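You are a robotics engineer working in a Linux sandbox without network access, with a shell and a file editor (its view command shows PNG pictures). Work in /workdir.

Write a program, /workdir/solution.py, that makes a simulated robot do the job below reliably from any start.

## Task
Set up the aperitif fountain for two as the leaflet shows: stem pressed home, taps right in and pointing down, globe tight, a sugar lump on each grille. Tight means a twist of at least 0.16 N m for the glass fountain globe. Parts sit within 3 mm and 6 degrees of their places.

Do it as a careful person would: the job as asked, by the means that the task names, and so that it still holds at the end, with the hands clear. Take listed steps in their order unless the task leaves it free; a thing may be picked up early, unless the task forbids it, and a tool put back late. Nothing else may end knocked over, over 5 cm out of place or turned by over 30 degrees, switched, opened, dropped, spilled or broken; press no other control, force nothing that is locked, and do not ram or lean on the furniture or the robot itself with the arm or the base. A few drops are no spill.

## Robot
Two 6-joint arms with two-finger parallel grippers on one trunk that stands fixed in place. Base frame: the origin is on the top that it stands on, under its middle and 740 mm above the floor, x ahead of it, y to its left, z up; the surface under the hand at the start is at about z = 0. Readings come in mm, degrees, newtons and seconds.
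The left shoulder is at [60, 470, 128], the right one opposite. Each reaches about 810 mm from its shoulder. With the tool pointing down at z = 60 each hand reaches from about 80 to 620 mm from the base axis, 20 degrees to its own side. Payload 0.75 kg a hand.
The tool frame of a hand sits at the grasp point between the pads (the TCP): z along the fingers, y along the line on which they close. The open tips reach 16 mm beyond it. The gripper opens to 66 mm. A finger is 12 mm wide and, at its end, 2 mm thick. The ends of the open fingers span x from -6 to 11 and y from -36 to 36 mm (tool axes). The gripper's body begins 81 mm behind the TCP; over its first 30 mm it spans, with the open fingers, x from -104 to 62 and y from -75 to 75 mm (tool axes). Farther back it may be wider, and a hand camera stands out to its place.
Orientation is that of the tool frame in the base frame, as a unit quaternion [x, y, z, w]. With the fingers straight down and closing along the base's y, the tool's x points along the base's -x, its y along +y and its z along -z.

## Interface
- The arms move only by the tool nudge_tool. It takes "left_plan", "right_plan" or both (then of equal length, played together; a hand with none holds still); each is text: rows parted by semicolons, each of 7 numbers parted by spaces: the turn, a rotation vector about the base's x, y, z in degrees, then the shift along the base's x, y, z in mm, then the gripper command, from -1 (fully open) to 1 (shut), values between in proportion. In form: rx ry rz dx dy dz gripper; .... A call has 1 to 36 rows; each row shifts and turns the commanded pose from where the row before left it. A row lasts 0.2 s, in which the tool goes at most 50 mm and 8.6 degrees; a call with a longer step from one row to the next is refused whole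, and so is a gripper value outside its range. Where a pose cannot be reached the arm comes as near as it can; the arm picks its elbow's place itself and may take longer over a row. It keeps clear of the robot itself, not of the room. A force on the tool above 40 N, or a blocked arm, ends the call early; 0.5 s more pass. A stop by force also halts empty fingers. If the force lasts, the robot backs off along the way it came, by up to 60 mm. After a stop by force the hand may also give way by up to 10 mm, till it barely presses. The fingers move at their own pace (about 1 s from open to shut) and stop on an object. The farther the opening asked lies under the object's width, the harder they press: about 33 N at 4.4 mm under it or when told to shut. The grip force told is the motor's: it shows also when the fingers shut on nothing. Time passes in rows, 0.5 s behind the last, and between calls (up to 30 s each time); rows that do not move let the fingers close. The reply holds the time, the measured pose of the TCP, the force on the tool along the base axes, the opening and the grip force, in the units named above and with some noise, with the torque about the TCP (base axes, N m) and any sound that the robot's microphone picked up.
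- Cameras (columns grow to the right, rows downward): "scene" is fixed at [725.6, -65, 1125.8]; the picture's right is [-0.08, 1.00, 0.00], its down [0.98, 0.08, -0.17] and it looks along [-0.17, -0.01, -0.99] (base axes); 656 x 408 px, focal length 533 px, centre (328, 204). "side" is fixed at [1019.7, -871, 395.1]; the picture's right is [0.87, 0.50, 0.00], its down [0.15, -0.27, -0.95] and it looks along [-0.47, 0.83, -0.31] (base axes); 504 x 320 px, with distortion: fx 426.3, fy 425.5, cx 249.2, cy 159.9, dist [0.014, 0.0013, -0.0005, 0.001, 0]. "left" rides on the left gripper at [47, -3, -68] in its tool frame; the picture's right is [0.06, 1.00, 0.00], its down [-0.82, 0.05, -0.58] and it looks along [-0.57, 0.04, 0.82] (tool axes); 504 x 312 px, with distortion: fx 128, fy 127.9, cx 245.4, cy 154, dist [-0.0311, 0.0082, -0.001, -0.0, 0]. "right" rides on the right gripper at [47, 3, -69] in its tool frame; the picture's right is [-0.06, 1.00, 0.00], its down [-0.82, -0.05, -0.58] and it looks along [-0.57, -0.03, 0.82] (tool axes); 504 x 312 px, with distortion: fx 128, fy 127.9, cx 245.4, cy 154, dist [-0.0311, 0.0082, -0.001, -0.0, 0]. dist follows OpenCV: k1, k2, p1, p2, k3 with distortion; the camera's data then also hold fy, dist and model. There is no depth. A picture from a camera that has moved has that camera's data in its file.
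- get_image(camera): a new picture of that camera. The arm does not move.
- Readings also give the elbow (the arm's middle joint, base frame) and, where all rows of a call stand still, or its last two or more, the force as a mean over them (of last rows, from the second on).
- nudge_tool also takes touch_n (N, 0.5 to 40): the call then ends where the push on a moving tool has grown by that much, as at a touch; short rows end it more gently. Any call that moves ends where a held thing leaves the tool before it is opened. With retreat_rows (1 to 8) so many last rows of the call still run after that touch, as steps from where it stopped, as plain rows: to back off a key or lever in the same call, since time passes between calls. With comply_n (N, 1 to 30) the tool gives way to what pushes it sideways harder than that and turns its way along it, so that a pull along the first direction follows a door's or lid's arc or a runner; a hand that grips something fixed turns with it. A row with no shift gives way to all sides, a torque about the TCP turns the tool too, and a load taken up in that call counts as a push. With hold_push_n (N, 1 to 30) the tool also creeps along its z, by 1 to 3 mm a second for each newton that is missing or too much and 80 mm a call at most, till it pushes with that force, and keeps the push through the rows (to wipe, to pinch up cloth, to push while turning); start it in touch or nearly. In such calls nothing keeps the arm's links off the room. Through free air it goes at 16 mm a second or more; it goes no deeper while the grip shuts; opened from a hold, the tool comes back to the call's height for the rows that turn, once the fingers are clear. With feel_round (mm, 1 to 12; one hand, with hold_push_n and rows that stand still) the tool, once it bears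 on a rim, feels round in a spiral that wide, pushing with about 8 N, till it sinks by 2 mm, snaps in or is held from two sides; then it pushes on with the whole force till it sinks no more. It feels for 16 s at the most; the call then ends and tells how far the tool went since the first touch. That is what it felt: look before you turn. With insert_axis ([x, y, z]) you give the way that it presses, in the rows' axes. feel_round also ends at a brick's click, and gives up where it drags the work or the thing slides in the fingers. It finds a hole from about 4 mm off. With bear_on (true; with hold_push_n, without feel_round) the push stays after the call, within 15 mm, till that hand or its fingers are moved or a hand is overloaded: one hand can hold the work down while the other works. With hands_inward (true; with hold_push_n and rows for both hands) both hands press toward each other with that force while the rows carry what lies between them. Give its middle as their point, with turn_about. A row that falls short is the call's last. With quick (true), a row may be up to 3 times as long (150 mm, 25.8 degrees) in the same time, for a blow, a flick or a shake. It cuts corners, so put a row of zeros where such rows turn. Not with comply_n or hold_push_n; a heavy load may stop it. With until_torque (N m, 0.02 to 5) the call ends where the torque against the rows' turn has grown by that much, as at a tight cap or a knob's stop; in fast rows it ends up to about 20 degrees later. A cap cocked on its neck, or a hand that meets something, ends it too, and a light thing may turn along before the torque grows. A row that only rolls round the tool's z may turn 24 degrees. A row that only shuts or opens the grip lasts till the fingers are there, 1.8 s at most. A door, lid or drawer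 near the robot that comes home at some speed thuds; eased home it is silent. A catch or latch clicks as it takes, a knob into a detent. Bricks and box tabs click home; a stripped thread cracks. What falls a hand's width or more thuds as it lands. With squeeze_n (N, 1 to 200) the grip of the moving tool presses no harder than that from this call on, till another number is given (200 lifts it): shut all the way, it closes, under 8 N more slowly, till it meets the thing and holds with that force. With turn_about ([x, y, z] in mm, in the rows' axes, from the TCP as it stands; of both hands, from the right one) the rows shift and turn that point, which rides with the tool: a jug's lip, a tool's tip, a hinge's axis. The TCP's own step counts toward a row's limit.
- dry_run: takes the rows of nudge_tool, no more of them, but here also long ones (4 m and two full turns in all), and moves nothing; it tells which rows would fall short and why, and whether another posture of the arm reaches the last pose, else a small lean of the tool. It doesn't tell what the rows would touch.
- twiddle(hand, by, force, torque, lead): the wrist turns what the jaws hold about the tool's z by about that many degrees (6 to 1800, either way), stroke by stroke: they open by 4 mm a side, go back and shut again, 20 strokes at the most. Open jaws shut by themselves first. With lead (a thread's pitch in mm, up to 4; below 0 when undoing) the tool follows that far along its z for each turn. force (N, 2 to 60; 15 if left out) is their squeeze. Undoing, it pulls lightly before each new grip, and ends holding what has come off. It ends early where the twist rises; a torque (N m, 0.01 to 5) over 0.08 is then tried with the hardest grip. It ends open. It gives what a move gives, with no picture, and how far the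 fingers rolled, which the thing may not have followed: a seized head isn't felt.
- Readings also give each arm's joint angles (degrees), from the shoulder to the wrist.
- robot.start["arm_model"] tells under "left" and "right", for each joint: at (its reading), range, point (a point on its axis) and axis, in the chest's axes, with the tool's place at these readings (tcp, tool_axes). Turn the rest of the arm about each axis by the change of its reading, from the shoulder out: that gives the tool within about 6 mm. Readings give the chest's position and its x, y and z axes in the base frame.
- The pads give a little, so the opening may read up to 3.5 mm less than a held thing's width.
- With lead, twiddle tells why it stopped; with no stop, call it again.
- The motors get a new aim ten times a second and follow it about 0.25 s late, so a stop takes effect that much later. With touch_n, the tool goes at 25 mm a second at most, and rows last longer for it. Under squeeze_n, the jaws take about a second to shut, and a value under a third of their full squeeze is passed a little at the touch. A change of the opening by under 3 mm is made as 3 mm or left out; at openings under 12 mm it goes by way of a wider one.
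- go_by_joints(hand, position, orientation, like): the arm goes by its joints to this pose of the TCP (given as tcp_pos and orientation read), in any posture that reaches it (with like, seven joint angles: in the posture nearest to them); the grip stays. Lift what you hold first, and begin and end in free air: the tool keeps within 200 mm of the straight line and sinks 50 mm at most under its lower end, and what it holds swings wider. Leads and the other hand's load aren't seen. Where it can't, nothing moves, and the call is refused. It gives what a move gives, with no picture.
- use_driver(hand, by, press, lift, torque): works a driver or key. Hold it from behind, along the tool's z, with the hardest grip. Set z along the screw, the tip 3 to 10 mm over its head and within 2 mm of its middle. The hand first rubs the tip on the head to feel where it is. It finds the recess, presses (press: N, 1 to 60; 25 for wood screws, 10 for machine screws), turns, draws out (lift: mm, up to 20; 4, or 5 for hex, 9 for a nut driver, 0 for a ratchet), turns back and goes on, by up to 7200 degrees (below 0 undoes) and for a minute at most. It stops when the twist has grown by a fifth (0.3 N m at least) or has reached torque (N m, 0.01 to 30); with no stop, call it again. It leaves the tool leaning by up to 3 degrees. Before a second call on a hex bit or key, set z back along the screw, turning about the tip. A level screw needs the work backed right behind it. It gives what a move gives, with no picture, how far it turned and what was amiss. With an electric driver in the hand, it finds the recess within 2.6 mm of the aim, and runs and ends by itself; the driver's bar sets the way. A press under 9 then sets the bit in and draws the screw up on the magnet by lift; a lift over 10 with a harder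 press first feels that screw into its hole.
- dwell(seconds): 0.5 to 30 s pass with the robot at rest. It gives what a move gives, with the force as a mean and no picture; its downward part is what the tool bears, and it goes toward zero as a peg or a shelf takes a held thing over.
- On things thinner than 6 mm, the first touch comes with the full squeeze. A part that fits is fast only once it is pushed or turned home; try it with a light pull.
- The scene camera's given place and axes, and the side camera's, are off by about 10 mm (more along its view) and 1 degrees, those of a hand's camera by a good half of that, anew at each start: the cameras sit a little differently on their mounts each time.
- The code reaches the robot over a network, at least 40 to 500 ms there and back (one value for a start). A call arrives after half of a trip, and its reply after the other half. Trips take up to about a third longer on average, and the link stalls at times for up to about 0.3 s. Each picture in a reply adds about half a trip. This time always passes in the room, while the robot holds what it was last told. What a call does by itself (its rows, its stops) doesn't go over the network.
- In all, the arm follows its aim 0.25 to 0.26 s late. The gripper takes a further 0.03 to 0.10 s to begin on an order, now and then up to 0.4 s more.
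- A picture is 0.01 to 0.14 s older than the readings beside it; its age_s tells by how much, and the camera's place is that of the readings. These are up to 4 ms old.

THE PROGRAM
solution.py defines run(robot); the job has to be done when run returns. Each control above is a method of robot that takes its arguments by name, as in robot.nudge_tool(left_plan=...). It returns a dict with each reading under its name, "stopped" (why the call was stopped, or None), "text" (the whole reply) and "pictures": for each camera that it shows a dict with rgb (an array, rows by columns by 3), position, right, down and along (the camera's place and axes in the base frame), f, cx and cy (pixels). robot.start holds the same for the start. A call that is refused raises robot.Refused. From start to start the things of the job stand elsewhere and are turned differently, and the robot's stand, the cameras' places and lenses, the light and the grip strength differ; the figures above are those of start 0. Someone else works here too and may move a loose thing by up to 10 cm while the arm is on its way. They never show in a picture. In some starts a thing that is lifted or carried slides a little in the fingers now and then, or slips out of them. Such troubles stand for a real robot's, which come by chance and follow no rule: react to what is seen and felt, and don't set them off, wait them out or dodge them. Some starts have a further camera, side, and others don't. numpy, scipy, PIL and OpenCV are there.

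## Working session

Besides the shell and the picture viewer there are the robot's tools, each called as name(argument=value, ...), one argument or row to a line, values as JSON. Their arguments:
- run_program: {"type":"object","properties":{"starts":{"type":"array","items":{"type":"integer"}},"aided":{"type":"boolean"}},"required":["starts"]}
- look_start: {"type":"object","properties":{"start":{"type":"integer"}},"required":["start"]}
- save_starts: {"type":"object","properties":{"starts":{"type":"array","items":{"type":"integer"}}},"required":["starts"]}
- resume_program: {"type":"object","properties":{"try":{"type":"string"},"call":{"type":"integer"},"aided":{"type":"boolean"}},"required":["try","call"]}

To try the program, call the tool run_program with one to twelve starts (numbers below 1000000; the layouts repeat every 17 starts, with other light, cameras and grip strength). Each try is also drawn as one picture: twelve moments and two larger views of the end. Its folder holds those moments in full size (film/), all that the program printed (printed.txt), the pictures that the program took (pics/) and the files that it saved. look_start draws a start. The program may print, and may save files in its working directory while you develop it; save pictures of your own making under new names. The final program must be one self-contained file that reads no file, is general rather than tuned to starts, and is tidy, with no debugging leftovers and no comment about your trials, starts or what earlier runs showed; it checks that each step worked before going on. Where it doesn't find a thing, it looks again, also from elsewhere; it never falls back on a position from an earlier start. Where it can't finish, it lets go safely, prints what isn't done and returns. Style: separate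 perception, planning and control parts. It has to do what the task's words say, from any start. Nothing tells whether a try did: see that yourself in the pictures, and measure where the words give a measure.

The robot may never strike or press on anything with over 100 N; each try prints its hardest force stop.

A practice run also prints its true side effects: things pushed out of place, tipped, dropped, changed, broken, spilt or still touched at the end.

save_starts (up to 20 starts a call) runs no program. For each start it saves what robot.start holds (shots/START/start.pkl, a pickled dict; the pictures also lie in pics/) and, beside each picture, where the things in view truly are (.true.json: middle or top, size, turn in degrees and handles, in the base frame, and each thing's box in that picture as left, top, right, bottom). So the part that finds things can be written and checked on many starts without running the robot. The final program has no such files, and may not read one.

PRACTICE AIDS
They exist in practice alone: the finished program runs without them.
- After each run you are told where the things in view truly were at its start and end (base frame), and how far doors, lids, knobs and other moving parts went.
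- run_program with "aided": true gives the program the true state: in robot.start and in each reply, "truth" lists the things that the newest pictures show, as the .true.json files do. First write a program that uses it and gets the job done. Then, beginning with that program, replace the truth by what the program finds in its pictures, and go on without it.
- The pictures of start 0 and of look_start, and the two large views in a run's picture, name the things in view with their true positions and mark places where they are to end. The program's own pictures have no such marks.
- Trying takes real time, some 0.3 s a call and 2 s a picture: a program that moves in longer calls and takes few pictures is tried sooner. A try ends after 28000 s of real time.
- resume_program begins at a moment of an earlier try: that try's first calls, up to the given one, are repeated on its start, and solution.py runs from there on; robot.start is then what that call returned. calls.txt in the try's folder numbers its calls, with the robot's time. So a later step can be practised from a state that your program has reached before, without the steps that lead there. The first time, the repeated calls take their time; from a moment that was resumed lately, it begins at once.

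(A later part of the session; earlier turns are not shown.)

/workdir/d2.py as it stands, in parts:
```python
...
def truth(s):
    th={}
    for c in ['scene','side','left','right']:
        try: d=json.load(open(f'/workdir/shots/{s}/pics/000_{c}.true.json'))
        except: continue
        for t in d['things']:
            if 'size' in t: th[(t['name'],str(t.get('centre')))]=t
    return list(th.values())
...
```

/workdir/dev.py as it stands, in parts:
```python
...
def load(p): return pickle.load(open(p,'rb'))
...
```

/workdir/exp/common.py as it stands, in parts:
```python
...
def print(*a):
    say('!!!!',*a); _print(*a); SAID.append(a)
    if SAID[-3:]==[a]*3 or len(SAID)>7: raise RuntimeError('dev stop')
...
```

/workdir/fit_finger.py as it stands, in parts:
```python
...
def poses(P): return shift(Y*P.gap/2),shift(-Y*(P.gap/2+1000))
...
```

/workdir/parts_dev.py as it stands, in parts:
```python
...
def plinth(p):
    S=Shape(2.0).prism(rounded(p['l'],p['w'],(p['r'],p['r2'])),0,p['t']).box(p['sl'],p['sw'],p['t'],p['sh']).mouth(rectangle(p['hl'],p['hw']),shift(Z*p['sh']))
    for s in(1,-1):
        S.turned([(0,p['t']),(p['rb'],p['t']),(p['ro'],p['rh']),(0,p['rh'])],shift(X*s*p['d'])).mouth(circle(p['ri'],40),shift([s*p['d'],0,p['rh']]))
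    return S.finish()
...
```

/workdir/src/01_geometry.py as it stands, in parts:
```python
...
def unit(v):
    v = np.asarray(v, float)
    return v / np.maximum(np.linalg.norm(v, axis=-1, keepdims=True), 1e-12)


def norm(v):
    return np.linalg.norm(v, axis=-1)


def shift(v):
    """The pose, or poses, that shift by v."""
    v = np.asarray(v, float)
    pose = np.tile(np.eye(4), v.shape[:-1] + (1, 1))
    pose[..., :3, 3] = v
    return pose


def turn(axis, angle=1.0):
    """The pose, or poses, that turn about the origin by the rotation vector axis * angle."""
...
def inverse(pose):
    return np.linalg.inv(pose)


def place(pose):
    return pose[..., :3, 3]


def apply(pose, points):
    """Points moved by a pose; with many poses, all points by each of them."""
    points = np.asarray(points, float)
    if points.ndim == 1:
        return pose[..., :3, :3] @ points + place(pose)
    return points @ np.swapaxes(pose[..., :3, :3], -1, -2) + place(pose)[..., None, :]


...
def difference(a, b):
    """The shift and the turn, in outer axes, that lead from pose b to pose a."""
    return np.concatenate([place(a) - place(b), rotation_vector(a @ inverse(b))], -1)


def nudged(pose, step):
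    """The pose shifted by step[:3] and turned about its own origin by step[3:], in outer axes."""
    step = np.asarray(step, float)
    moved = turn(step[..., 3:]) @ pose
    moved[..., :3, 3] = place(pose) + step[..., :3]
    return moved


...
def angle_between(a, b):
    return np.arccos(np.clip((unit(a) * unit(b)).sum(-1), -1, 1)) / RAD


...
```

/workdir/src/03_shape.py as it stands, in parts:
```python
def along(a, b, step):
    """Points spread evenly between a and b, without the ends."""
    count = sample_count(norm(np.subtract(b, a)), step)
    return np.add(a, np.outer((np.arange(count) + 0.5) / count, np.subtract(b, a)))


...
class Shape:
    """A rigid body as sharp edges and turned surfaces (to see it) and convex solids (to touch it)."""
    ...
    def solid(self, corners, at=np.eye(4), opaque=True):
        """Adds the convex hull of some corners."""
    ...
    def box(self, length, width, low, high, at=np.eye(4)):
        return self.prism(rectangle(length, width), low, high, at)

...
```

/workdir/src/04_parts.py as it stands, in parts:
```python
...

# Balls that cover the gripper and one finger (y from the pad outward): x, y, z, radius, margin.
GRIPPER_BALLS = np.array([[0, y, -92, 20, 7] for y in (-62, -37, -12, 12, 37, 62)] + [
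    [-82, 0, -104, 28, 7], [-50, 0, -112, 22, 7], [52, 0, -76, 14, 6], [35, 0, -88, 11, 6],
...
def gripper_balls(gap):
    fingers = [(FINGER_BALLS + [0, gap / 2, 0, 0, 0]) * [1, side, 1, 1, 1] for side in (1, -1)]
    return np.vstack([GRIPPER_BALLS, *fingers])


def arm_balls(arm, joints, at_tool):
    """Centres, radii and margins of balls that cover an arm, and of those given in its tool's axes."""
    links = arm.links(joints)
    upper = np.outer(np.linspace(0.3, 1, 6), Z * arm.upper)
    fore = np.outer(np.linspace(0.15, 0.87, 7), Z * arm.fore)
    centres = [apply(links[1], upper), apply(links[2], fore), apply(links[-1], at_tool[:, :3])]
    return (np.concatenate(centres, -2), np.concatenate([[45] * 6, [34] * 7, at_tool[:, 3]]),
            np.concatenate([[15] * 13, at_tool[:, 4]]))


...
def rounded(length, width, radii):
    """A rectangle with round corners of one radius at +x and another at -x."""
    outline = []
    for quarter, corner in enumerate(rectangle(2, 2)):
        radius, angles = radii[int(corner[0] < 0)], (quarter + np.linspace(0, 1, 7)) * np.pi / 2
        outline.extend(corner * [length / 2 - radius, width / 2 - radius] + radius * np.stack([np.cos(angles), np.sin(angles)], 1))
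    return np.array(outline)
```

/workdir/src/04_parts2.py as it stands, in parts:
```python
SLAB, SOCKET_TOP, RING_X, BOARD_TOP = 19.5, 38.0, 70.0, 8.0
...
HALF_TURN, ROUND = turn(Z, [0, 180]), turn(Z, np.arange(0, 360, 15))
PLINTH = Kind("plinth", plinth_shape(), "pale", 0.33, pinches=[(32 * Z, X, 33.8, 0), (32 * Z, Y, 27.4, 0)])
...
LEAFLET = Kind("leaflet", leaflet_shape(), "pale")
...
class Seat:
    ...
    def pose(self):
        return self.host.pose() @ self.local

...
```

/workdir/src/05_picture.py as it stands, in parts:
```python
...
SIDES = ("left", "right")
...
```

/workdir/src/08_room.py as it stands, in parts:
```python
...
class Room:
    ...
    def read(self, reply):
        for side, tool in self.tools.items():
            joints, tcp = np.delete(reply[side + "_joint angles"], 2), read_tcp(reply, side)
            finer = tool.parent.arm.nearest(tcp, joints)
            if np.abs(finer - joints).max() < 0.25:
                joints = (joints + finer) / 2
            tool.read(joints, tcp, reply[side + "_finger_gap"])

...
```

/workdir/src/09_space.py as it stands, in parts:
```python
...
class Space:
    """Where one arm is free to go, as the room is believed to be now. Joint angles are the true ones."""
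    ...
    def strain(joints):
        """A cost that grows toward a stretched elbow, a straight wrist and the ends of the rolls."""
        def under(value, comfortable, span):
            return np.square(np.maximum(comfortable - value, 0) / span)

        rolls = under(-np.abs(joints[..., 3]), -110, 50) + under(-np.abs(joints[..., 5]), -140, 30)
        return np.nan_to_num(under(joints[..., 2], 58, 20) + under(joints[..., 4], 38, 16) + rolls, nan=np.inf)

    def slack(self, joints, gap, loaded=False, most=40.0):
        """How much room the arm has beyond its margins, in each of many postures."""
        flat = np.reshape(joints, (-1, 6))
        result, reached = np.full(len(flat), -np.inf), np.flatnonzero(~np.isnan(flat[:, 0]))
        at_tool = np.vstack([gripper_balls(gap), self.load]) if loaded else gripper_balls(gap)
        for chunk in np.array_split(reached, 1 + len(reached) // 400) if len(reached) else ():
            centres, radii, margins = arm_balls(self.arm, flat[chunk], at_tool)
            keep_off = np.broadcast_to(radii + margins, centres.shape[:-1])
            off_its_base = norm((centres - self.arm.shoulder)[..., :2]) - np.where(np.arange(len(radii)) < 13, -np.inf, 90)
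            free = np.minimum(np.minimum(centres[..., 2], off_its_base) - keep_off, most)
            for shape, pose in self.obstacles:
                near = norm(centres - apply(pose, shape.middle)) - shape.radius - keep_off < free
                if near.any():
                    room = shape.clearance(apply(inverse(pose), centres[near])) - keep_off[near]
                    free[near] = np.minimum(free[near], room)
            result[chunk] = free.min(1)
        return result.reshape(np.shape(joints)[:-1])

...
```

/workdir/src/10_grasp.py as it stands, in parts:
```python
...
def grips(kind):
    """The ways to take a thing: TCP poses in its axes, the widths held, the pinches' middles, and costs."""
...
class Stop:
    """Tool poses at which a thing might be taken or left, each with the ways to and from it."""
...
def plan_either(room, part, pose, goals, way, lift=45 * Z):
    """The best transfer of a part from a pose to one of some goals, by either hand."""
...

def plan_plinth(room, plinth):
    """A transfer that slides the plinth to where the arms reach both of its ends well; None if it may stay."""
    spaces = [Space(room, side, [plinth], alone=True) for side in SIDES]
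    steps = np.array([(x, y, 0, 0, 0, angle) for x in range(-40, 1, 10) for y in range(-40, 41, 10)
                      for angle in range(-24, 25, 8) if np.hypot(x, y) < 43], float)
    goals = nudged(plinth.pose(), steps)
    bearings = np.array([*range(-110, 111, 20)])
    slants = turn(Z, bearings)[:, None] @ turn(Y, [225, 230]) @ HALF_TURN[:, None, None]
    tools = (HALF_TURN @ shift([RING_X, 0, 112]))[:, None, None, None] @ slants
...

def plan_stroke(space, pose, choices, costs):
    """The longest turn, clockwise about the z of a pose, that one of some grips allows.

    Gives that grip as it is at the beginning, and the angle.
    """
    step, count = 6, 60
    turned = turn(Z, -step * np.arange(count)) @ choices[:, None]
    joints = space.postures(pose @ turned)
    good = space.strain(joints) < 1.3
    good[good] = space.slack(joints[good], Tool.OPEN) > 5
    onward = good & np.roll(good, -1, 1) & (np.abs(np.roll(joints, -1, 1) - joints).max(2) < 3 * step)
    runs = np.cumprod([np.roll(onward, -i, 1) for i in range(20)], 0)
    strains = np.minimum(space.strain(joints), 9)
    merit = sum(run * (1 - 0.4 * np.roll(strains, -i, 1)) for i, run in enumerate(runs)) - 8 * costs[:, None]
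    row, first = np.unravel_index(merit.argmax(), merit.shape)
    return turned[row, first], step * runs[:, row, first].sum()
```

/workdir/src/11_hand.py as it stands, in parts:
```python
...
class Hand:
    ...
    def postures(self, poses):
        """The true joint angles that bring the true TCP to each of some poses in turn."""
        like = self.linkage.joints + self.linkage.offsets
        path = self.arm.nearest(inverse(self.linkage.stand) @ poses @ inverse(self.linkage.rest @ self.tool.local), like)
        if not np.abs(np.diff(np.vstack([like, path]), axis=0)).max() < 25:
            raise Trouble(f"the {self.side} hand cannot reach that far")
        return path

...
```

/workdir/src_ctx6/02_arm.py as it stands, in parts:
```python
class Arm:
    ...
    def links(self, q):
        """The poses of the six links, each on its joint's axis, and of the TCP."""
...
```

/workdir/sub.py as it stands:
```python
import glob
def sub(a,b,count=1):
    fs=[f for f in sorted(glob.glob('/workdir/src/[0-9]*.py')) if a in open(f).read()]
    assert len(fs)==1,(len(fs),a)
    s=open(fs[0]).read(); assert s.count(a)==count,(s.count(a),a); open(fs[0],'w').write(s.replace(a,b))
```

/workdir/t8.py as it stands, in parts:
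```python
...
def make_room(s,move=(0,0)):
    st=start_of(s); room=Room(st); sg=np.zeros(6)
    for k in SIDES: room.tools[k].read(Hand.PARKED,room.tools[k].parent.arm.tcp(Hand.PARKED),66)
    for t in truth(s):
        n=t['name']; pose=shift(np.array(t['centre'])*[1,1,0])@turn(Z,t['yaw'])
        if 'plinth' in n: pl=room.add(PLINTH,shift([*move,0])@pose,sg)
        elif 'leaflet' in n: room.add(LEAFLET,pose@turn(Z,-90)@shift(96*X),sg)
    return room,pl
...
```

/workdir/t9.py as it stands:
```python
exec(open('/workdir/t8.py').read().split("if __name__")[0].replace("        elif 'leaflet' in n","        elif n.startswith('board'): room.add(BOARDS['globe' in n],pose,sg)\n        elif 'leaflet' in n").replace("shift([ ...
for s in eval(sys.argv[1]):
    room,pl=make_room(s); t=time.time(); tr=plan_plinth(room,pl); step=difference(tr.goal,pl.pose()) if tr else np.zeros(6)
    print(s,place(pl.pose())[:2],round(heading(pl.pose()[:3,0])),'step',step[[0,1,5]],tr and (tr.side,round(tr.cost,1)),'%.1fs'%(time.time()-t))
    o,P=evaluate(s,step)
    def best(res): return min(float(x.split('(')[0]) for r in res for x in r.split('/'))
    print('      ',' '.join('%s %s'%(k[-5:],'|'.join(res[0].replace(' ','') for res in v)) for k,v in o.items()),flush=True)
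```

```bash
cd /workdir && grep -n -B3 -A14 "left the tool" runs/024_start5/trace.txt | cut -c1-210 | head -40; python3 - <<'E'
import pickle
L=pickle.load(open('/workdir/runs/024_start5/log.pkl','rb'))
for i,(n,name,k,r) in enumerate(L):
    if r.get('stopped'):
        for n,name,k,r in L[i-1:i+6]: print(n,name,r.get('stopped'),r.get('t'),[r.get(s+'_finger_gap') for s in('left','right')],[r.get(s+'_gripper_force') for s in('left','right')])
print(L[5][3].keys()); print([l[3].keys() for l in L if l[1]=='get_image'][0])
E
```

```text
277-    glide 261 r miss [-0.6  1.4  2.1  0.3  0.   0.2] push 0.00 F [-0.6  0.1 -2.4] T [ 0.06 -0.06 -0.05] gap 46.60 sur [ 0.04 -1.03 -0.14 -0.37  0.17  0.3 ]
278-  look 262 right board:0.74 plinth:0.54 stem:0.57 glass:0.06 glass:0.44 (0.8s)
279-lifted 262 glass [ 0.5  0.3 -0.4  0.1 -0.2 -0. ] 0.06 [301.0, 24.0, 40.0] 87.00 62 est [352.28  18.41  89.75] 77.28 1.68
280:  # 263 ['stopped in row 1 (right hand): the held thing left the tool; the commanded pose is now the measured one']
281-!!!! Trouble: the right arm met something on its way.
282-== checkpoint 263 recover
283-    travel 267 r q [  0. -20. 100.  -0.  91.   0.] miss 
284-  look 268 scene board:0.75 board:0.73 plinth:0.71 stem:0.55 globe:0.58 tap:0.58 tap:0.59 glass:0.36 (0.8s)
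285-== checkpoint 268 next
286-  look 269 scene board:0.75 board:0.72 plinth:0.71 stem:0.57 globe:0.58 tap:0.60 tap:0.59 glass:0.41 (1.0s)
287-    travel 270 l q [  43.    5.  120.   70.   37. -161.] miss 
288-  look 271 left board:0.48 globe:0.50 (0.8s)
289-    travel 273 l q [ 61.  -2. 112.   2.  33.  58.] miss 
290-  look 274 left board:0.50 board:0.49 plinth:0.47 stem:0.51 globe:0.20 (0.8s)
291-  fit 274 glass True 0.24 [302.0, 24.0, 40.0] 87.00 62 est [303.26  17.18  37.91] 82.16 88.77
292-choose glass left cost 1.06 width 51.70 tilt 60.16 xup -0.87
293-    travel 275 l q [  -0.   35.   82.   69.   62. -110.] miss [ 0.3 -0.1 -1.3  0.3  0.  -0.2]
294-  look 276 left board:0.43 board:0.82 plinth:0.58 grille:0.88 stem:0.40 glass:0.15 glass:0.47 (1.0s)
262 get_image None None [None, None] [None, None]
263 nudge_tool stopped in row 1 (right hand): the held thing left the tool; the commanded pose is now the measured one 460.9 [23.5, 0.7] [0.1, 0.2]
264 nudge_tool None 462.0 [23.5, 0.7] [0.1, 0.1]
265 nudge_tool None 462.9 [23.5, 0.7] [0.0, 0.0]
266 nudge_tool None 468.2 [23.5, 0.7] [0.0, 0.0]
267 go_by_joints None 469.0 [23.5, 0.7] [0.1, 0.0]
268 get_image None None [None, None] [None, None]
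dict_keys(['stopped', 'text', 'taken', 'truth'])
dict_keys(['stopped', 'text', 'taken', 'truth'])
```

```bash
cd /workdir && for i in $(seq 0 16); do echo $i $(grep "plinth" /tmp/l$i.txt | cut -c22-50) "|" $(grep "leaflet" /tmp/l$i.txt | cut -c22-50); done; cat t8.py
```

```text
0 [503, -35, 19] yaw 3 tilt 0 | [185, 53, 133] yaw 85 tilt 0
1 [471, -81, 19] yaw -163 tilt | [184, -23, 133] yaw 96 tilt 0
2 [533, -24, 19] yaw -144 tilt | [167, -105, 133] yaw 88 tilt
3 [447, 36, 19] yaw -12 tilt 0 | [193, -32, 133] yaw 91 tilt 0
4 [491, -7, 19] yaw 20 tilt 0 | [165, 37, 133] yaw 90 tilt 0
5 [534, 84, 19] yaw 16 tilt 0 | [178, 139, 133] yaw 89 tilt 0
6 [546, 57, 19] yaw 6 tilt 0 | [186, -1, 133] yaw 89 tilt 0
7 [489, 93, 19] yaw 166 tilt 0 | [192, 162, 133] yaw 80 tilt 0
8 [538, 87, 19] yaw 1 tilt 0 | [183, 102, 133] yaw 86 tilt 0
9 [479, -17, 19] yaw -10 tilt 0 | [175, 90, 133] yaw 88 tilt 0
10 [546, -11, 19] yaw -28 tilt 0 | [187, -86, 133] yaw 94 tilt 0
11 [502, 6, 19] yaw -158 tilt 0 | [180, 97, 133] yaw 93 tilt 0
12 [499, -32, 19] yaw -175 tilt | [177, 62, 133] yaw 85 tilt 0
13 [510, -16, 19] yaw -20 tilt 0 | [184, 106, 133] yaw 91 tilt 0
14 [545, 4, 19] yaw -135 tilt 0 | [184, 92, 133] yaw 90 tilt 0
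15 [472, -13, 19] yaw 94 tilt 0 | [189, -91, 133] yaw 84 tilt 0
16 [534, -16, 19] yaw -170 tilt | [176, 93, 133] yaw 92 tilt 0
exec(open('/workdir/dev.py').read())
def truth(s):
    th={}
    for c in ['scene','side','left','right']:
        try: d=json.load(open(f'/workdir/shots/{s}/pics/000_{c}.true.json'))
        except: continue
        for t in d['things']:
            if 'size' in t: th[(t['name'],str(t.get('centre')))]=t
    return list(th.values())
def make_room(s,move=(0,0)):
    st=start_of(s); room=Room(st); sg=np.zeros(6)
    for k in SIDES: room.tools[k].read(Hand.PARKED,room.tools[k].parent.arm.tcp(Hand.PARKED),66)
    for t in truth(s):
        n=t['name']; pose=shift(np.array(t['centre'])*[1,1,0])@turn(Z,t['yaw'])
        if 'plinth' in n: pl=room.add(PLINTH,shift([*move,0])@pose,sg)
        elif 'leaflet' in n: room.add(LEAFLET,pose@turn(Z,-90)@shift(96*X),sg)
    return room,pl
def rest(kind,up,xy,yaw):
    u=inverse(frame(np.zeros(3),up,X if abs(unit(up)[0])<0.7 else Z))@shift(-kind.shape.middle)
    return shift([*xy,-apply(u,kind.shape.hull)[:,2].min()])@turn(Z,yaw)@u
def evaluate(s,move=(0,0)):
    room,pl=make_room(s,move); P=pl.pose(); S=P@shift(20*Z); out={}
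    ends=HALF_TURN if P[0,0]>0 else HALF_TURN[::-1]
    def go(kind,goal,ups):
        res=[]; fit=FITS[kind]; way=goal[:3,:3]@fit.way*(fit.depth+HOVER)
        for up in ups:
            r=[]
            for k,sg in (('left',1),('right',-1)):
                sp=Space(room,k,alone=True)
                c=np.array([plan_transfer(sp,kind,rest(kind,up,(520,300*sg),a),goal[None],way).cost for a in (range(0,360,45) if kind is TAP or up is not Z else (0,60,120) if kind in (KEY,LUMP) else (0,))])
                r.append('%4.1f(%d)'%(c.min(),(c<7).sum()))
            res.append('/'.join(r))
        out.setdefault(kind.name,[]).append(res)
    go(STEM,S,[Y]); room.add(STEM,S,np.zeros(6))
    for kind,f,ups in ((GLASS,lambda e:P@e@shift([70,0,19.5]),[Z,X]),(GRILLE,lambda e:P@e@shift([70,0,94.5]),[Z]),(LUMP,lambda e:P@e@shift([70,0,110.3]),[Z]),
        (TAP,lambda e:S@e@shift([22,0,144]),[leaning(15),Y,-Y]),(KEY,lambda e:S@e@shift([70,0,141]),[Z,Y])):
        for e in ends: go(kind,f(e),ups)
        for e in ends: room.add(kind,f(e),np.zeros(6))
    go(GLOBE,S@shift(HEAD_TOP*Z),[Z,leaning(55),leaning(108)])
    return out,P
if __name__=='__main__':
  for a in eval(sys.argv[1]):
    t=time.time(); o,P=evaluate(*a); print(a,place(P),round(heading(P[:3,0])),round(time.time()-t),'s')
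    for k,v in o.items(): print('   %-10s'%k,' || '.join('  '.join(res) for res in v),flush=True)
```

```bash
cd /workdir && export OMP_NUM_THREADS=1 && cp -r src src_ctx7 && python3 - <<'E'
from sub import sub
sub('''    slants = turn(Z, bearings)[:, None] @ turn(Y, [225, 230]) @ HALF_TURN[:, None, None]
    tools = (HALF_TURN @ shift([RING_X, 0, 112]))[:, None, None, None] @ slants
    past_the_stem = np.square(np.maximum(np.abs(bearings) - 90, 0) / 20)[:, None]
    left, right = (np.minimum((space.strain(space.postures(goals[:, None, None, None, None] @ tools)) + past_the_stem).min((2, 3, 4)), 8)
                   for space in spaces)
    costs = (left + right[:, ::-1]).min(1) + np.where(steps.any(1), 0.7 + norm(steps) / 90, 0)
''','''    slants = turn(Z, bearings)[:, None] @ turn(Y, [212, 220, 228, 236]) @ HALF_TURN[:, None, None]
    tools = (HALF_TURN @ shift([RING_X, 0, 150]))[:, None, None, None] @ slants
    past_the_stem = np.square(np.maximum(np.abs(bearings) - 90, 0) / 20)[:, None]
    strains = (space.strain(space.postures(goals[:, None, None, None, None] @ tools)) + past_the_stem for space in spaces)
    left, right = (np.minimum(strain.min((2, 3)), 6).mean(2) for strain in strains)
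    costs = (left + right[:, ::-1]).min(1) + np.where(steps.any(1), 0.4 + norm(steps) / 120, 0)
''')
E
(timeout 560 python3 t9.py "[0,1,2,3,4,5,6,7,8]" > /tmp/a.txt 2>&1 &) ; timeout 560 python3 t9.py "[9,10,11,12,13,14,15,16]" > /tmp/b.txt 2>&1; sleep 20; cat /tmp/a.txt /tmp/b.txt | cut -c1-250
```

```text
0 [503. -35.] 3 step [-20. -10. -24.] ('right', np.float64(0.1)) 0.1s
       stem 0.5(8)/0.2(8) glass inf(0)/0.0(1)|0.0(1)/0.0(1) rille inf(0)/0.7(1)|0.6(1)/0.6(1)  lump inf(0)/2.1(2)|2.2(2)/1.7(3) tap inf(0)/1.4(7)|0.5(7)/0.0(8) key inf(0)/0.3(3)|0.9(3)/0.5(3) globe 0.1(1)/0.0(1)
1 [471. -81.] -163 step [-10.   0. -24.] ('right', np.float64(0.0)) 0.1s
       stem 0.1(8)/0.1(8) glass 1.6(1)/0.0(1)|0.0(1)/0.0(1) rille inf(0)/0.7(1)|0.6(1)/0.6(1)  lump inf(0)/2.1(2)|2.2(2)/1.3(3) tap inf(0)/1.1(7)|0.0(8)/0.0(8) key inf(0)/0.3(3)|0.4(3)/0.4(3) globe 0.5(1)/0.0(1)
2 [533. -24.] -144 step [-20.  10.  24.] ('left', np.float64(0.2)) 0.1s
       stem 0.4(8)/3.5(3) glass 0.0(1)/inf(0)|0.0(1)/0.0(1) rille 0.6(1)/inf(0)|1.2(1)/0.6(1)  lump 2.5(2)/inf(0)|2.3(2)/1.6(3) tap 0.1(7)/inf(0)|inf(0)/0.0(8) key 0.4(3)/inf(0)|0.8(3)/1.2(3) globe 0.1(1)/0.1(1)
3 [447.  36.] -12 step [-10. -10. -16.] ('left', np.float64(0.0)) 0.1s
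       stem 0.1(8)/0.6(8) glass 0.9(1)/0.1(1)|0.0(1)/1.6(1) rille inf(0)/0.7(1)|0.6(1)/inf(0)  lump inf(0)/2.2(2)|1.3(3)/inf(0) tap 2.1(5)/1.5(7)|0.0(8)/1.5(7) key 1.4(3)/0.4(3)|0.3(3)/0.5(2) globe 0.0(1)/0.0(1)
4 [491.  -7.] 20 step [-10.  10.  16.] ('left', np.float64(0.1)) 0.1s
       stem 0.7(8)/0.6(8) glass 0.1(1)/inf(0)|0.3(1)/0.0(1) rille 0.7(1)/inf(0)|0.7(1)/0.6(1)  lump 2.4(2)/inf(0)|inf(0)/1.6(3) tap 1.5(7)/inf(0)|1.3(7)/0.0(8) key 0.4(3)/2.0(3)|0.5(3)/1.2(3) globe 0.0(1)/0.0(1)
5 [534.  84.] 16 step [0. 0. 0.] None 3.5s
       stem 0.5(8)/1.0(7) glass 0.0(1)/inf(0)|inf(0)/0.0(1) rille 1.9(1)/inf(0)|inf(0)/0.7(1)  lump 2.3(1)/inf(0)|inf(0)/2.0(3) tap inf(0)/inf(0)|inf(0)/0.0(7) key 0.9(2)/inf(0)|1.3(2)/1.5(3) globe 0.2(1)/1.3(1)
6 [546.  57.] 6 step [-30.  10.  24.] ('left', np.float64(0.4)) 0.1s
       stem 0.4(8)/1.1(7) glass 0.0(1)/inf(0)|0.0(1)/0.0(1) rille 0.7(1)/inf(0)|0.6(1)/0.6(1)  lump 2.1(2)/inf(0)|2.4(2)/1.5(3) tap 1.4(7)/inf(0)|0.0(8)/0.0(8) key 0.3(3)/inf(0)|0.5(3)/1.4(3) globe 0.0(1)/0.7(1)
7 [489.  93.] 166 step [-20. -10.  24.] ('right', np.float64(1.3)) 0.1s
       stem inf(0)/0.2(8) glass inf(0)/inf(0)|inf(0)/0.0(1) rille inf(0)/inf(0)|inf(0)/0.6(1)  lump inf(0)/inf(0)|inf(0)/1.9(3) tap inf(0)/inf(0)|1.7(3)/0.0(8) key inf(0)/inf(0)|0.5(1)/0.7(3) globe 0.0(1)/0.7(1)
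9 [479. -18.] -10 step [0. 0. 0.] None 0.2s
       stem 0.1(8)/0.1(8) glass 1.7(1)/0.0(1)|0.0(1)/0.0(1) rille inf(0)/1.6(1)|1.6(1)/0.6(1)  lump inf(0)/2.3(2)|2.1(2)/1.5(3) tap inf(0)/1.6(6)|2.1(6)/0.0(8) key inf(0)/0.8(3)|0.3(3)/0.3(3) globe 0.2(1)/0.0(1)
10 [546. -11.] -28 step [-20. -10. -24.] ('left', np.float64(0.3)) 0.1s
       stem 2.8(8)/1.1(7) glass inf(0)/0.0(1)|0.0(1)/inf(0) rille inf(0)/0.6(1)|0.6(1)/inf(0)  lump inf(0)/3.7(2)|1.8(3)/inf(0) tap inf(0)/1.2(6)|0.0(8)/inf(0) key inf(0)/0.5(2)|1.2(3)/inf(0) globe 0.4(1)/0.0(1)
11 [502.   6.] -158 step [-10.  10.  16.] ('right', np.float64(0.2)) 0.1s
       stem 0.7(8)/1.0(7) glass 0.0(1)/inf(0)|inf(0)/0.0(1) rille 0.6(1)/inf(0)|inf(0)/0.6(1)  lump 2.4(2)/inf(0)|inf(0)/1.6(3) tap 1.9(6)/inf(0)|inf(0)/0.0(8) key 0.4(3)/inf(0)|inf(0)/1.2(3) globe 0.0(1)/0.0(1)
12 [499. -32.] -175 step [-20. -20. -24.] ('right', np.float64(0.1)) 0.1s
       stem 0.5(8)/0.2(8) glass inf(0)/0.0(1)|0.0(1)/0.0(1) rille inf(0)/0.7(1)|0.6(1)/0.6(1)  lump inf(0)/2.1(2)|2.3(2)/1.5(3) tap inf(0)/1.4(7)|0.8(7)/0.0(8) key inf(0)/0.3(3)|0.7(3)/0.4(3) globe 0.2(1)/0.0(1)
13 [510. -16.] -20 step [-10. -10. -16.] ('right', np.float64(0.1)) 0.1s
       stem 2.4(4)/0.6(8) glass inf(0)/0.1(1)|0.3(1)/0.0(1) rille inf(0)/0.7(1)|0.7(1)/0.6(1)  lump inf(0)/2.3(2)|inf(0)/inf(0) tap inf(0)/1.4(7)|1.1(5)/1.2(8) key inf(0)/0.4(3)|2.4(1)/0.5(3) globe 0.6(1)/0.0(1)
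14 [545.   4.] -135 step [-10.  10.  16.] ('right', np.float64(0.3)) 0.1s
       stem 1.4(7)/1.1(6) glass 0.0(1)/inf(0)|inf(0)/0.0(1) rille 0.6(1)/inf(0)|inf(0)/0.6(1)  lump 2.7(2)/inf(0)|inf(0)/1.6(3) tap 0.1(7)/inf(0)|inf(0)/0.0(8) key 0.5(3)/inf(0)|inf(0)/1.2(3) globe 0.1(1)/0.4(1)
15 [472. -13.] 94 step [0. 0. 0.] None 0.1s
       stem 1.3(5)/inf(0) glass inf(0)/0.0(1)|0.0(1)/inf(0) rille inf(0)/0.6(1)|0.6(1)/inf(0)  lump inf(0)/1.5(3)|1.5(3)/inf(0) tap inf(0)/0.0(8)|0.0(8)/inf(0) key 2.0(3)/0.7(3)|0.3(3)/inf(0) globe 0.0(1)/0.0(1)
16 [534. -16.] -170 step [-30.  30.  24.] ('right', np.float64(0.3)) 0.1s
       stem 0.6(8)/1.0(7) glass 0.0(1)/inf(0)|1.9(1)/0.0(1) rille 0.7(1)/inf(0)|inf(0)/0.6(1)  lump 2.2(2)/inf(0)|3.9(2)/1.6(3) tap 2.0(6)/inf(0)|inf(0)/0.0(8) key 0.3(3)/inf(0)|1.9(2)/1.2(3) globe 0.0(1)/0.0(1)
```

```bash
cd /workdir && export OMP_NUM_THREADS=1 && python3 - <<'E'
from sub import sub
s=open('src/10_grasp.py').read()
a=s.index('def plan_plinth'); b=s.index('def plan_stroke')
s=s[:a]+'''def awkwardness(room, poses):
    """How hard it is for the arms to work at the two ends of the plinth, for each of some poses of it."""
    bearings = np.arange(-110, 111, 20)
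    slants = turn(Z, bearings)[:, None] @ turn(Y, [214, 225, 236]) @ HALF_TURN[:, None, None]
    tools = (HALF_TURN @ shift([RING_X, 0, 135]))[:, None, None, None] @ slants
    past_the_stem = np.square(np.maximum(np.abs(bearings) - 90, 0) / 20)[:, None]
    ends = []
    for side in SIDES:
        space = Space(room, side, [body for body in room.bodies if body.kind is not LEAFLET], alone=True)
        joints = space.postures(poses[:, None, None, None, None] @ tools)
        strain = space.strain(joints) + past_the_stem
        chosen = strain <= np.minimum(np.partition(strain.min(2), 2, axis=2)[:, :, None, 2:3], 6)
        strain[chosen] += np.square(np.maximum(7 - space.slack(joints[chosen], 30, most=7), 0) / 4)
        ends.append(np.minimum(np.where(chosen, strain, np.inf).min((2, 3)), 6).mean(2))
    left, right = ends
    return np.minimum((left + right[:, ::-1]).min(1), np.minimum(left, right).sum(1) + 3.5)


def plan_plinth(room, plinth):
    """A transfer that slides the plinth, as little as will do, to where the arms work well on it; None if it may stay."""
    steps = np.array(list(itertools.product(range(-60, 21, 20), range(-60, 61, 15), [0], [0], [0], range(-60, 61, 12))), float)
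    outline = np.column_stack([rounded(250, 120, (45, 29)), np.full(28, 4)])
    rim = np.vstack([along(a, b, 8) for a, b in zip(outline, np.roll(outline, 1, 0))])
    obstacles = Space(room, "left", [plinth], alone=True).obstacles

    def clearance(step):
        points = apply(nudged(plinth.pose(), step), np.vstack([rim, rim + 14 * Z]))
        return min(shape.clearance(apply(inverse(pose), points)).min() for shape, pose in obstacles)

    wanted = min(clearance(np.zeros(6)) - 1, 10)
    steps = np.array([step for step in steps if all(clearance(share * step) > wanted for share in (1, 0.66, 0.33))])
    goals = nudged(plinth.pose(), steps)
    far = (norm(steps[:, :2]) > 43) | (np.abs(steps[:, 5]) > 24)
    for i in np.argsort(awkwardness(room, goals) + 0.4 * steps.any(1) + 1.5 * far + norm(steps) / 120)[:40]:
        if not steps[i].any():
            break
        plan = plan_either(room, plinth, plinth.pose(), goals[[i]], 0 * Z, 0 * Z)
        if plan.cost < 4:
            return plan
    return None


'''+s[b:]
open('src/10_grasp.py','w').write(s)
sub('''    upper = np.outer(np.linspace(0.3, 1, 6), Z * arm.upper)
    fore = np.outer(np.linspace(0.15, 0.87, 7), Z * arm.fore)
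    centres = [apply(links[1], upper), apply(links[2], fore), apply(links[-1], at_tool[:, :3])]
    return (np.concatenate(centres, -2), np.concatenate([[45] * 6, [34] * 7, at_tool[:, 3]]),
            np.concatenate([[15] * 13, at_tool[:, 4]]))
''','''    groups = ((links[1], UPPER_ARM_BALLS), (links[2], FOREARM_BALLS), (links[-1], at_tool))
    return np.concatenate([apply(link, balls[:, :3]) for link, balls in groups], -2), *np.vstack([b for _, b in groups])[:, 3:].T
''')
sub('''# Balls that cover the gripper and one finger (y from the pad outward): x, y, z, radius, margin.
''','''# Balls that cover the arm's links, the gripper and one finger (y from the pad outward): x, y, z, radius, margin.
UPPER_ARM_BALLS = np.array([[0, y, z, 30, 11] for y in (-26, 26) for z in np.linspace(90, 306, 7)])
FOREARM_BALLS = np.array([[0, 0, z, 34, 15] for z in np.linspace(45, 261, 7)])
''')
sub("np.where(np.arange(len(radii)) < 13, -np.inf, 90)","np.where(np.arange(len(radii))[::-1] < len(at_tool), 90, -np.inf)")
E
sed -i "s/for k,v in o.items()),flush/for k,v in o.items()).replace('inf(0)','-').replace('(1)',''),flush/" t9.py
(timeout 560 python3 t9.py "[0,1,2,3,4,5,6,7,8]" > /tmp/a.txt 2>&1 &) ; timeout 560 python3 t9.py "[9,10,11,12,13,14,15,16]" > /tmp/b.txt 2>&1; sleep 30; cat /tmp/a.txt /tmp/b.txt | sed 's/np.float64//; s/^ *stem/ st/' | cut -c1-250
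```

```text
0 [503. -35.] 3 step [-20. -15. -24.] ('right', (0.1)) 0.7s
 st 0.5(8)/0.2(8) glass -/0.0|0.1/0.0 rille -/0.7|0.6/0.6  lump -/2.1(2)|2.3(2)/1.6(3) tap -/1.4(7)|0.0(8)/0.0(8) key -/0.3(3)|0.9(3)/0.5(3) globe 0.2/0.0
1 [471. -81.] -163 step [  0.   0. -24.] ('right', (0.0)) 0.7s
 st 0.2(8)/0.1(8) glass 2.0/0.0|0.0/0.0 rille -/0.8|0.6/0.6  lump -/2.1(2)|2.2(2)/1.3(3) tap -/1.2(7)|0.0(8)/0.0(8) key -/0.4(3)|0.6(3)/0.3(3) globe 0.7/0.0
2 [533. -24.] -144 step [-20.  15.  12.] ('left', (0.5)) 0.5s
 st 0.7(8)/1.5(6) glass 0.1/-|0.0/0.0 rille 0.7/-|0.7/0.6  lump 3.4(2)/-|2.6(2)/2.0(3) tap 1.9(7)/-|2.0(6)/0.0(8) key 0.4(2)/-|0.4(3)/1.2(3) globe 0.1/0.0
3 [447.  36.] -12 step [  0. -15. -12.] ('left', (0.0)) 0.4s
 st 0.1(8)/0.5(8) glass 0.9/0.0|0.0/1.3 rille -/0.7|0.6/1.0  lump -/2.2(2)|1.4(3)/2.8(2) tap 2.6(5)/1.5(7)|0.0(8)/1.4(7) key 1.4(3)/0.3(3)|0.4(3)/0.5(3) globe 0.0/0.0
4 [491.  -7.] 20 step [ 0. 15. 12.] ('left', (0.1)) 0.5s
 st 0.6(8)/0.6(8) glass 0.0/-|0.4/0.0 rille 0.7/-|0.6/0.6  lump 2.2(2)/-|4.0(2)/1.6(3) tap 1.6(7)/-|1.2(7)/0.0(8) key 0.3(3)/2.6(2)|0.5(3)/1.2(3) globe 0.0/0.0
5 [534.  84.] 16 step [0. 0. 0.] None 1.9s
 st 1.4(8)/1.0(7) glass 0.6/-|-/0.0 rille 2.5/-|-/0.7  lump -/-|-/2.0(3) tap -/-|-/0.0(7) key 1.6(2)/-|-/1.5(3) globe 0.2/1.3
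6 [546.  57.] 6 step [-20.  15.  24.] ('left', (0.3)) 0.6s
 st 0.4(8)/1.3(7) glass 0.0/-|0.0/0.0 rille 0.7/-|0.6/0.6  lump 2.1(2)/-|2.4(2)/1.5(3) tap 1.4(6)/-|0.0(8)/0.0(8) key 0.3(3)/-|0.5(3)/1.4(3) globe 0.0/1.0
7 [489.  93.] 166 step [-20. -30. -24.] ('right', (1.7)) 0.8s
 st -/0.9(8) glass -/0.0|0.1/0.1 rille -/0.8|0.6/0.8  lump -/3.0(2)|3.2(2)/2.9(2) tap -/2.0(6)|0.5(6)/2.1(6) key -/0.4(3)|1.4(3)/0.4(3) globe 0.0/0.2
8 [538.  87.] 1 step [-20.   0.  24.] ('left', (0.2)) 0.7s
 st 0.2(8)/1.1(7) glass 0.0/-|0.8/0.0 rille 0.7/-|1.0/0.7  lump 2.1(2)/-|3.0(2)/1.6(3) tap 1.6(6)/-|1.6(6)/0.0(7) key 0.3(3)/-|0.5(3)/1.4(3) globe 0.0/1.2
9 [479. -18.] -10 step [0. 0. 0.] None 0.2s
 st 0.1(8)/0.1(8) glass 1.0/0.0|0.0/0.0 rille -/1.6|0.7/0.6  lump -/2.3(2)|2.3(2)/1.5(3) tap -/1.6(6)|0.2(7)/0.0(8) key -/0.8(3)|0.3(3)/0.3(3) globe 0.0/0.0
10 [546. -11.] -28 step [-20. -15. -24.] ('left', (0.3)) 0.6s
 st 3.4(6)/1.1(8) glass -/0.0|0.0/- rille -/0.6|0.6/-  lump -/3.7(2)|1.8(3)/- tap -/1.1(7)|0.0(8)/- key -/0.6(2)|1.2(3)/- globe 0.5/0.0
11 [502.   6.] -158 step [ 0. 15. 12.] ('right', (0.3)) 0.8s
 st 0.6(8)/1.0(7) glass 0.0/-|2.5/0.0 rille 0.7/-|-/0.6  lump 2.2(2)/-|-/1.6(3) tap 2.0(6)/-|3.2(3)/0.0(8) key 0.3(3)/-|0.7(2)/1.2(3) globe 0.0/0.1
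12 [499. -32.] -175 step [-20. -15. -24.] ('right', (0.1)) 0.6s
 st 0.5(8)/0.2(8) glass -/0.0|0.0/0.0 rille -/0.7|0.6/0.6  lump -/2.1(2)|2.2(2)/1.6(3) tap -/1.4(7)|0.5(7)/0.0(8) key -/0.3(3)|0.6(3)/0.5(3) globe 0.2/0.0
13 [510. -16.] -20 step [-20.  15. -24.] ('right', (0.1)) 0.6s
 st 1.3(7)/0.8(8) glass -/0.0|0.0/0.0 rille -/0.6|0.6/0.6  lump -/3.7(2)|-/2.8(2) tap -/1.5(8)|0.0(8)/1.6(7) key -/0.6(2)|1.3(3)/0.5(2) globe 0.2/0.0
14 [545.   4.] -135 step [-20.  15.  12.] ('right', (0.4)) 0.6s
 st 1.2(7)/1.8(6) glass 0.0/-|-/0.0 rille 0.6/-|-/0.6  lump 3.7(2)/-|-/1.8(3) tap 0.2(7)/-|-/0.0(8) key 0.6(2)/-|-/1.2(3) globe 0.0/0.3
15 [472. -13.] 94 step [0. 0. 0.] None 0.6s
 st 1.3(5)/2.1(6) glass -/0.0|0.0/- rille -/0.6|0.6/-  lump -/1.5(3)|1.5(3)/- tap -/0.0(8)|0.0(8)/- key 2.0(3)/0.5(3)|0.3(3)/1.5(3) globe 0.0/0.0
16 [534. -16.] -170 step [-40.  15.  24.] ('right', (0.5)) 0.8s
 st 0.6(8)/0.7(8) glass 0.0/-|-/0.0 rille 0.7/-|-/0.6  lump 2.3(2)/-|-/1.6(3) tap 2.0(6)/-|-/0.0(8) key 0.3(3)/2.3(2)|1.4(2)/1.2(3) globe 0.0/0.0
```

```bash
cd /workdir && export OMP_NUM_THREADS=1 && cat > t11.py <<'E'
exec(open('/workdir/t9.py').read().split("for s in eval")[0])
_pe=plan_either
def plan_either(room,part,pose,goals,*a):
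    p=_pe(room,part,pose,goals,*a); print(difference(goals[0],pose)[[0,1,5]],p.cost,end='; '); return p
room,pl=make_room(5); print([(b.kind.name,place(b.pose())) for b in room.bodies]); plan_plinth(room,pl)
for side in SIDES:
    sp=Space(room,side,[pl],alone=True); poses,widths,_,_=grips(PLINTH); st=Stop(sp,(pl.pose()@poses)[:,None],0*Z,True)
    ok=np.flatnonzero(np.isfinite(st.costs[:,0])); print('\n',side,len(poses),len(ok))
    for r in ok[:12]: print(st.costs[r,0].round(1),widths[r],round(angle_between((pl.pose()@poses[r])[:3,2],-Z)),sp.slack(st.joints[:,r,0],45),st.joints[0,r,0].round())
E
python3 t11.py | cut -c1-600
```

```text
[('plinth', array([534.,  84.,   0.])), ('leaflet', array([273.99, 137.32,   0.  ])), ('stem board', array([512., 405.,   0.])), ('globe board', array([ 514., -199.,    0.]))]
[-20.  30.  24.] inf; [-40.  15.  48.] inf; [-40.  30.  36.] inf; [-40.  15.  60.] inf; [-60.  30.  36.] inf; [-40.  30.  48.] inf; [-60.  15.  48.] inf; [-60.  30.  48.] inf; [-20.  15.  60.] inf; [-60.  15.  60.] inf; [-40.  15.  24.] inf; [-60.  30.  24.] inf; [-20.  30.  48.] inf; [-60.  45.  24.] inf; [-60.  15.  36.] inf; [-60.  45.  36.] inf; [-60.  30.  60.] inf; [-40.  30.  60.] inf; [-20.  15.  24.] inf; [-20.  15.  48.] inf; [-40.  45.  24.] inf; [-40.  45.  36.] inf; [-60.   0.  48.] inf; [-20.  30.  36.] inf; [-20.  30.  60.] inf; [-60.  45.  12.] inf; [-40.  30.  24.] inf; [-40. 
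 left 104 43
0.0 33.8 70 [-7.97 -0.87 -7.97] [  26.   43.   90.  104.   46. -131.]
0.0 33.8 60 [-9.   -2.04 -9.  ] [  27.   41.   87.   87.   39. -114.]
0.0 33.8 50 [-11.64  -5.07 -11.64] [29. 40. 83. 65. 37. 87.]
0.0 33.8 60 [-22.25 -11.25 -22.25] [27. 41. 87. 87. 39. 65.]
0.0 33.8 70 [-6.6  0.4 -6.6] [  25.   42.   91.  104.   47. -131.]
0.0 33.8 60 [-8.86 -0.8  -8.86] [  27.   40.   88.   87.   40. -114.]
0.0 33.8 50 [-11.92  -4.34 -11.92] [ 29.  39.  83.  64.  37. -92.]
0.0 33.8 40 [-14.59 -10.55 -14.59] [ 31.  40.  75.  42.  41. -70.]
0.0 33.8 30 [-17.08 -17.14 -17.08] [ 33.  43.  66.  25.  51. -54.]
0.0 33.8 20 [-21.35 -19.21 -21.35] [ 35.  48.  54.  14.  64. -43.]
1.4 33.8 10 [-31.89 -29.73 -31.89] [ 37.  57.  34.   6.  81. -37.]
1.1 33.8 10 [-30.55 -28.19 -30.55] [ 37.  55.  37.   6.  79. 142.]

 right 104 0
```

```bash
cd /workdir && export OMP_NUM_THREADS=1 && cat > t11.py <<'E'
exec(open('/workdir/t9.py').read().split("for s in eval")[0])
room,pl=make_room(5)
sp=Space(room,'left',[pl],alone=True); poses,widths,_,_=grips(PLINTH); st=Stop(sp,(pl.pose()@poses)[:,None],0*Z,True)
ok=np.flatnonzero(np.isfinite(st.costs[:,0]))
for r in ok[[0,2,6,7,8]]:
    c,ra,m=arm_balls(sp.arm,st.joints[0,r,0],gripper_balls(45))
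    for sh,po in sp.obstacles:
        d=sh.clearance(apply(inverse(po),c))-ra-m; i=d.argmin()
        if d[i]<5: print(r,sh is LEAFLET.shape,i,c[i],d[i].round(1))
print([t for t in truth(5) if 'leaflet' in t['name']], sp.arm.shoulder)
E
python3 t11.py | cut -c1-400
```

```text
0 True 3 [193.17 376.91 243.8 ] -6.0
6 True 3 [182.21 373.62 252.84] -11.6
10 True 3 [181.04 374.39 254.57] -11.9
11 True 3 [179.1  369.15 252.33] -14.6
12 True 3 [180.03 361.48 244.73] -17.1
[{'name': 'aperitif fountain leaflet', 'centre': [178.0, 139.0, 133.0], 'size': [420.0, 193.0, 265.0], 'yaw': 89.0, 'tilt': 0, 'foot_top_z': [0.0, 265.0], 'box': [247, -29, 539, 50]}] [ 59.9 470.1 127.9]
```

View /workdir/shots/5/pics/000_scene.png

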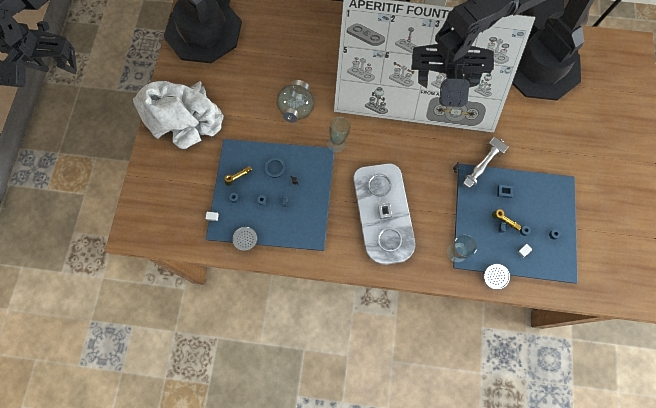

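```bash
cd /workdir && export OMP_NUM_THREADS=1 && python3 - <<'E'
from sub import sub
sub('''    shape = Shape(8.0).box(4, 420, 0, 297, turn(Y, -27) @ shift(-2 * X))
    return shape.solid([(x, y, z) for y in (-210, 210) for x, z in ((-5, 0), (-140, 262), (-195, 0))], opaque=False)
''','''    shape = Shape(8.0).box(4, 420, 0, 297, turn(Y, -27) @ shift(-2 * X))
    shape.solid([(x, y, z) for y in (-210, 210) for x, z in ((-5, 0), (-140, 262), (-195, 0))], opaque=False)
    return shape.bevelled(apply(turn(Y, -27), SPOKES))
''')
sub('''    def _add_rims(self, rows, at):''','''    def bevelled(self, normals):
        """Adds planes that touch the solids, which makes the clearance round their edges more exact."""
        planes = [np.column_stack([normals, -(corners @ normals.T).max(0)]) for corners in self.corners]
        self.planes = np.concatenate([self.planes, planes], 1)
        return self

    def _add_rims(self, rows, at):''')
sub('''        spokes = unit([p for p in itertools.product((-1, 0, 1), repeat=3) if any(p)])
        return self.centres[:, None] + self.radii[:, None, None] * spokes
''','''        return self.centres[:, None] + self.radii[:, None, None] * SPOKES
''')
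sub('''def along(a, b, step):''','''SPOKES = unit([p for p in itertools.product((-1, 0, 1), repeat=3) if any(p)])     # directions all round


def along(a, b, step):''')
E
(timeout 560 python3 t9.py "[5,7,8]" > /tmp/a.txt 2>&1 &) ; timeout 560 python3 t9.py "[13,16,9,14]" > /tmp/b.txt 2>&1; sleep 5; cat /tmp/a.txt /tmp/b.txt | sed 's/np.float64//; s/^ *stem/ st/' | cut -c1-250
```

```text
5 [534.  84.] 16 step [-20.  30.  12.] ('left', (2.8)) 1.2s
 st 0.2(8)/3.2(5) glass 0.1/-|0.2/0.0 rille 0.7/-|0.7/0.7  lump 2.1/-|2.3/1.9(3) tap 2.0(4)/-|0.1(6)/0.0(7) key 0.3(3)/-|0.5(3)/1.4(3) globe 0.0/2.0
7 [489.  93.] 166 step [-20. -30. -24.] ('right', (1.7)) 0.9s
 st -/0.9(8) glass -/0.0|0.0/0.1 rille -/0.8|0.6/0.8  lump -/3.0(2)|1.6(3)/2.9(2) tap -/2.0(6)|0.0(7)/2.1(6) key -/0.4(3)|1.2(3)/0.4(3) globe 0.0/0.2
8 [538.  87.] 1 step [-20.   0.  24.] ('left', (0.1)) 0.6s
 st 0.2(8)/1.1(7) glass 0.0/-|0.0/0.0 rille 0.7/-|0.6/0.7  lump 2.1(2)/-|2.2(2)/1.6(3) tap 1.4(6)/-|0.0(8)/0.0(7) key 0.3(3)/-|0.5(3)/1.4(3) globe 0.0/1.2
13 [510. -16.] -20 step [  0.   0. -24.] ('right', (0.1)) 1.0s
 st 1.3(6)/0.9(8) glass -/0.0|0.0/0.0 rille -/0.6|0.6/0.6  lump -/3.4(2)|1.8(3)/3.6(2) tap -/1.7(7)|0.0(8)/1.6(7) key -/0.5(2)|1.2(3)/0.5(2) globe 0.2/0.0
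16 [534. -16.] -170 step [-40.  15.  24.] ('right', (0.5)) 0.8s
 st 0.6(8)/0.7(8) glass 0.0/-|1.8/0.0 rille 0.7/-|1.8/0.6  lump 2.3(2)/-|3.8(2)/1.6(3) tap 2.0(6)/-|1.9(6)/0.0(8) key 0.3(3)/2.3(2)|0.6(2)/1.2(3) globe 0.0/0.0
9 [479. -18.] -10 step [0. 0. 0.] None 0.2s
 st 0.1(8)/0.1(8) glass 1.0/0.0|0.1/0.0 rille -/1.6|0.7/0.6  lump -/2.3(2)|1.5(3)/1.5(3) tap -/1.6(6)|0.0(8)/0.0(8) key -/0.8(3)|0.3(3)/0.3(3) globe 0.0/0.0
14 [545.   4.] -135 step [ 0. 15. 12.] ('right', (0.3)) 0.8s
 st 1.2(8)/1.4(6) glass 0.0/-|-/0.0 rille 0.6/-|-/0.6  lump 3.4(2)/-|-/1.7(3) tap 0.8(6)/-|-/0.0(8) key 0.4(2)/-|-/1.2(3) globe 0.1/0.6
```

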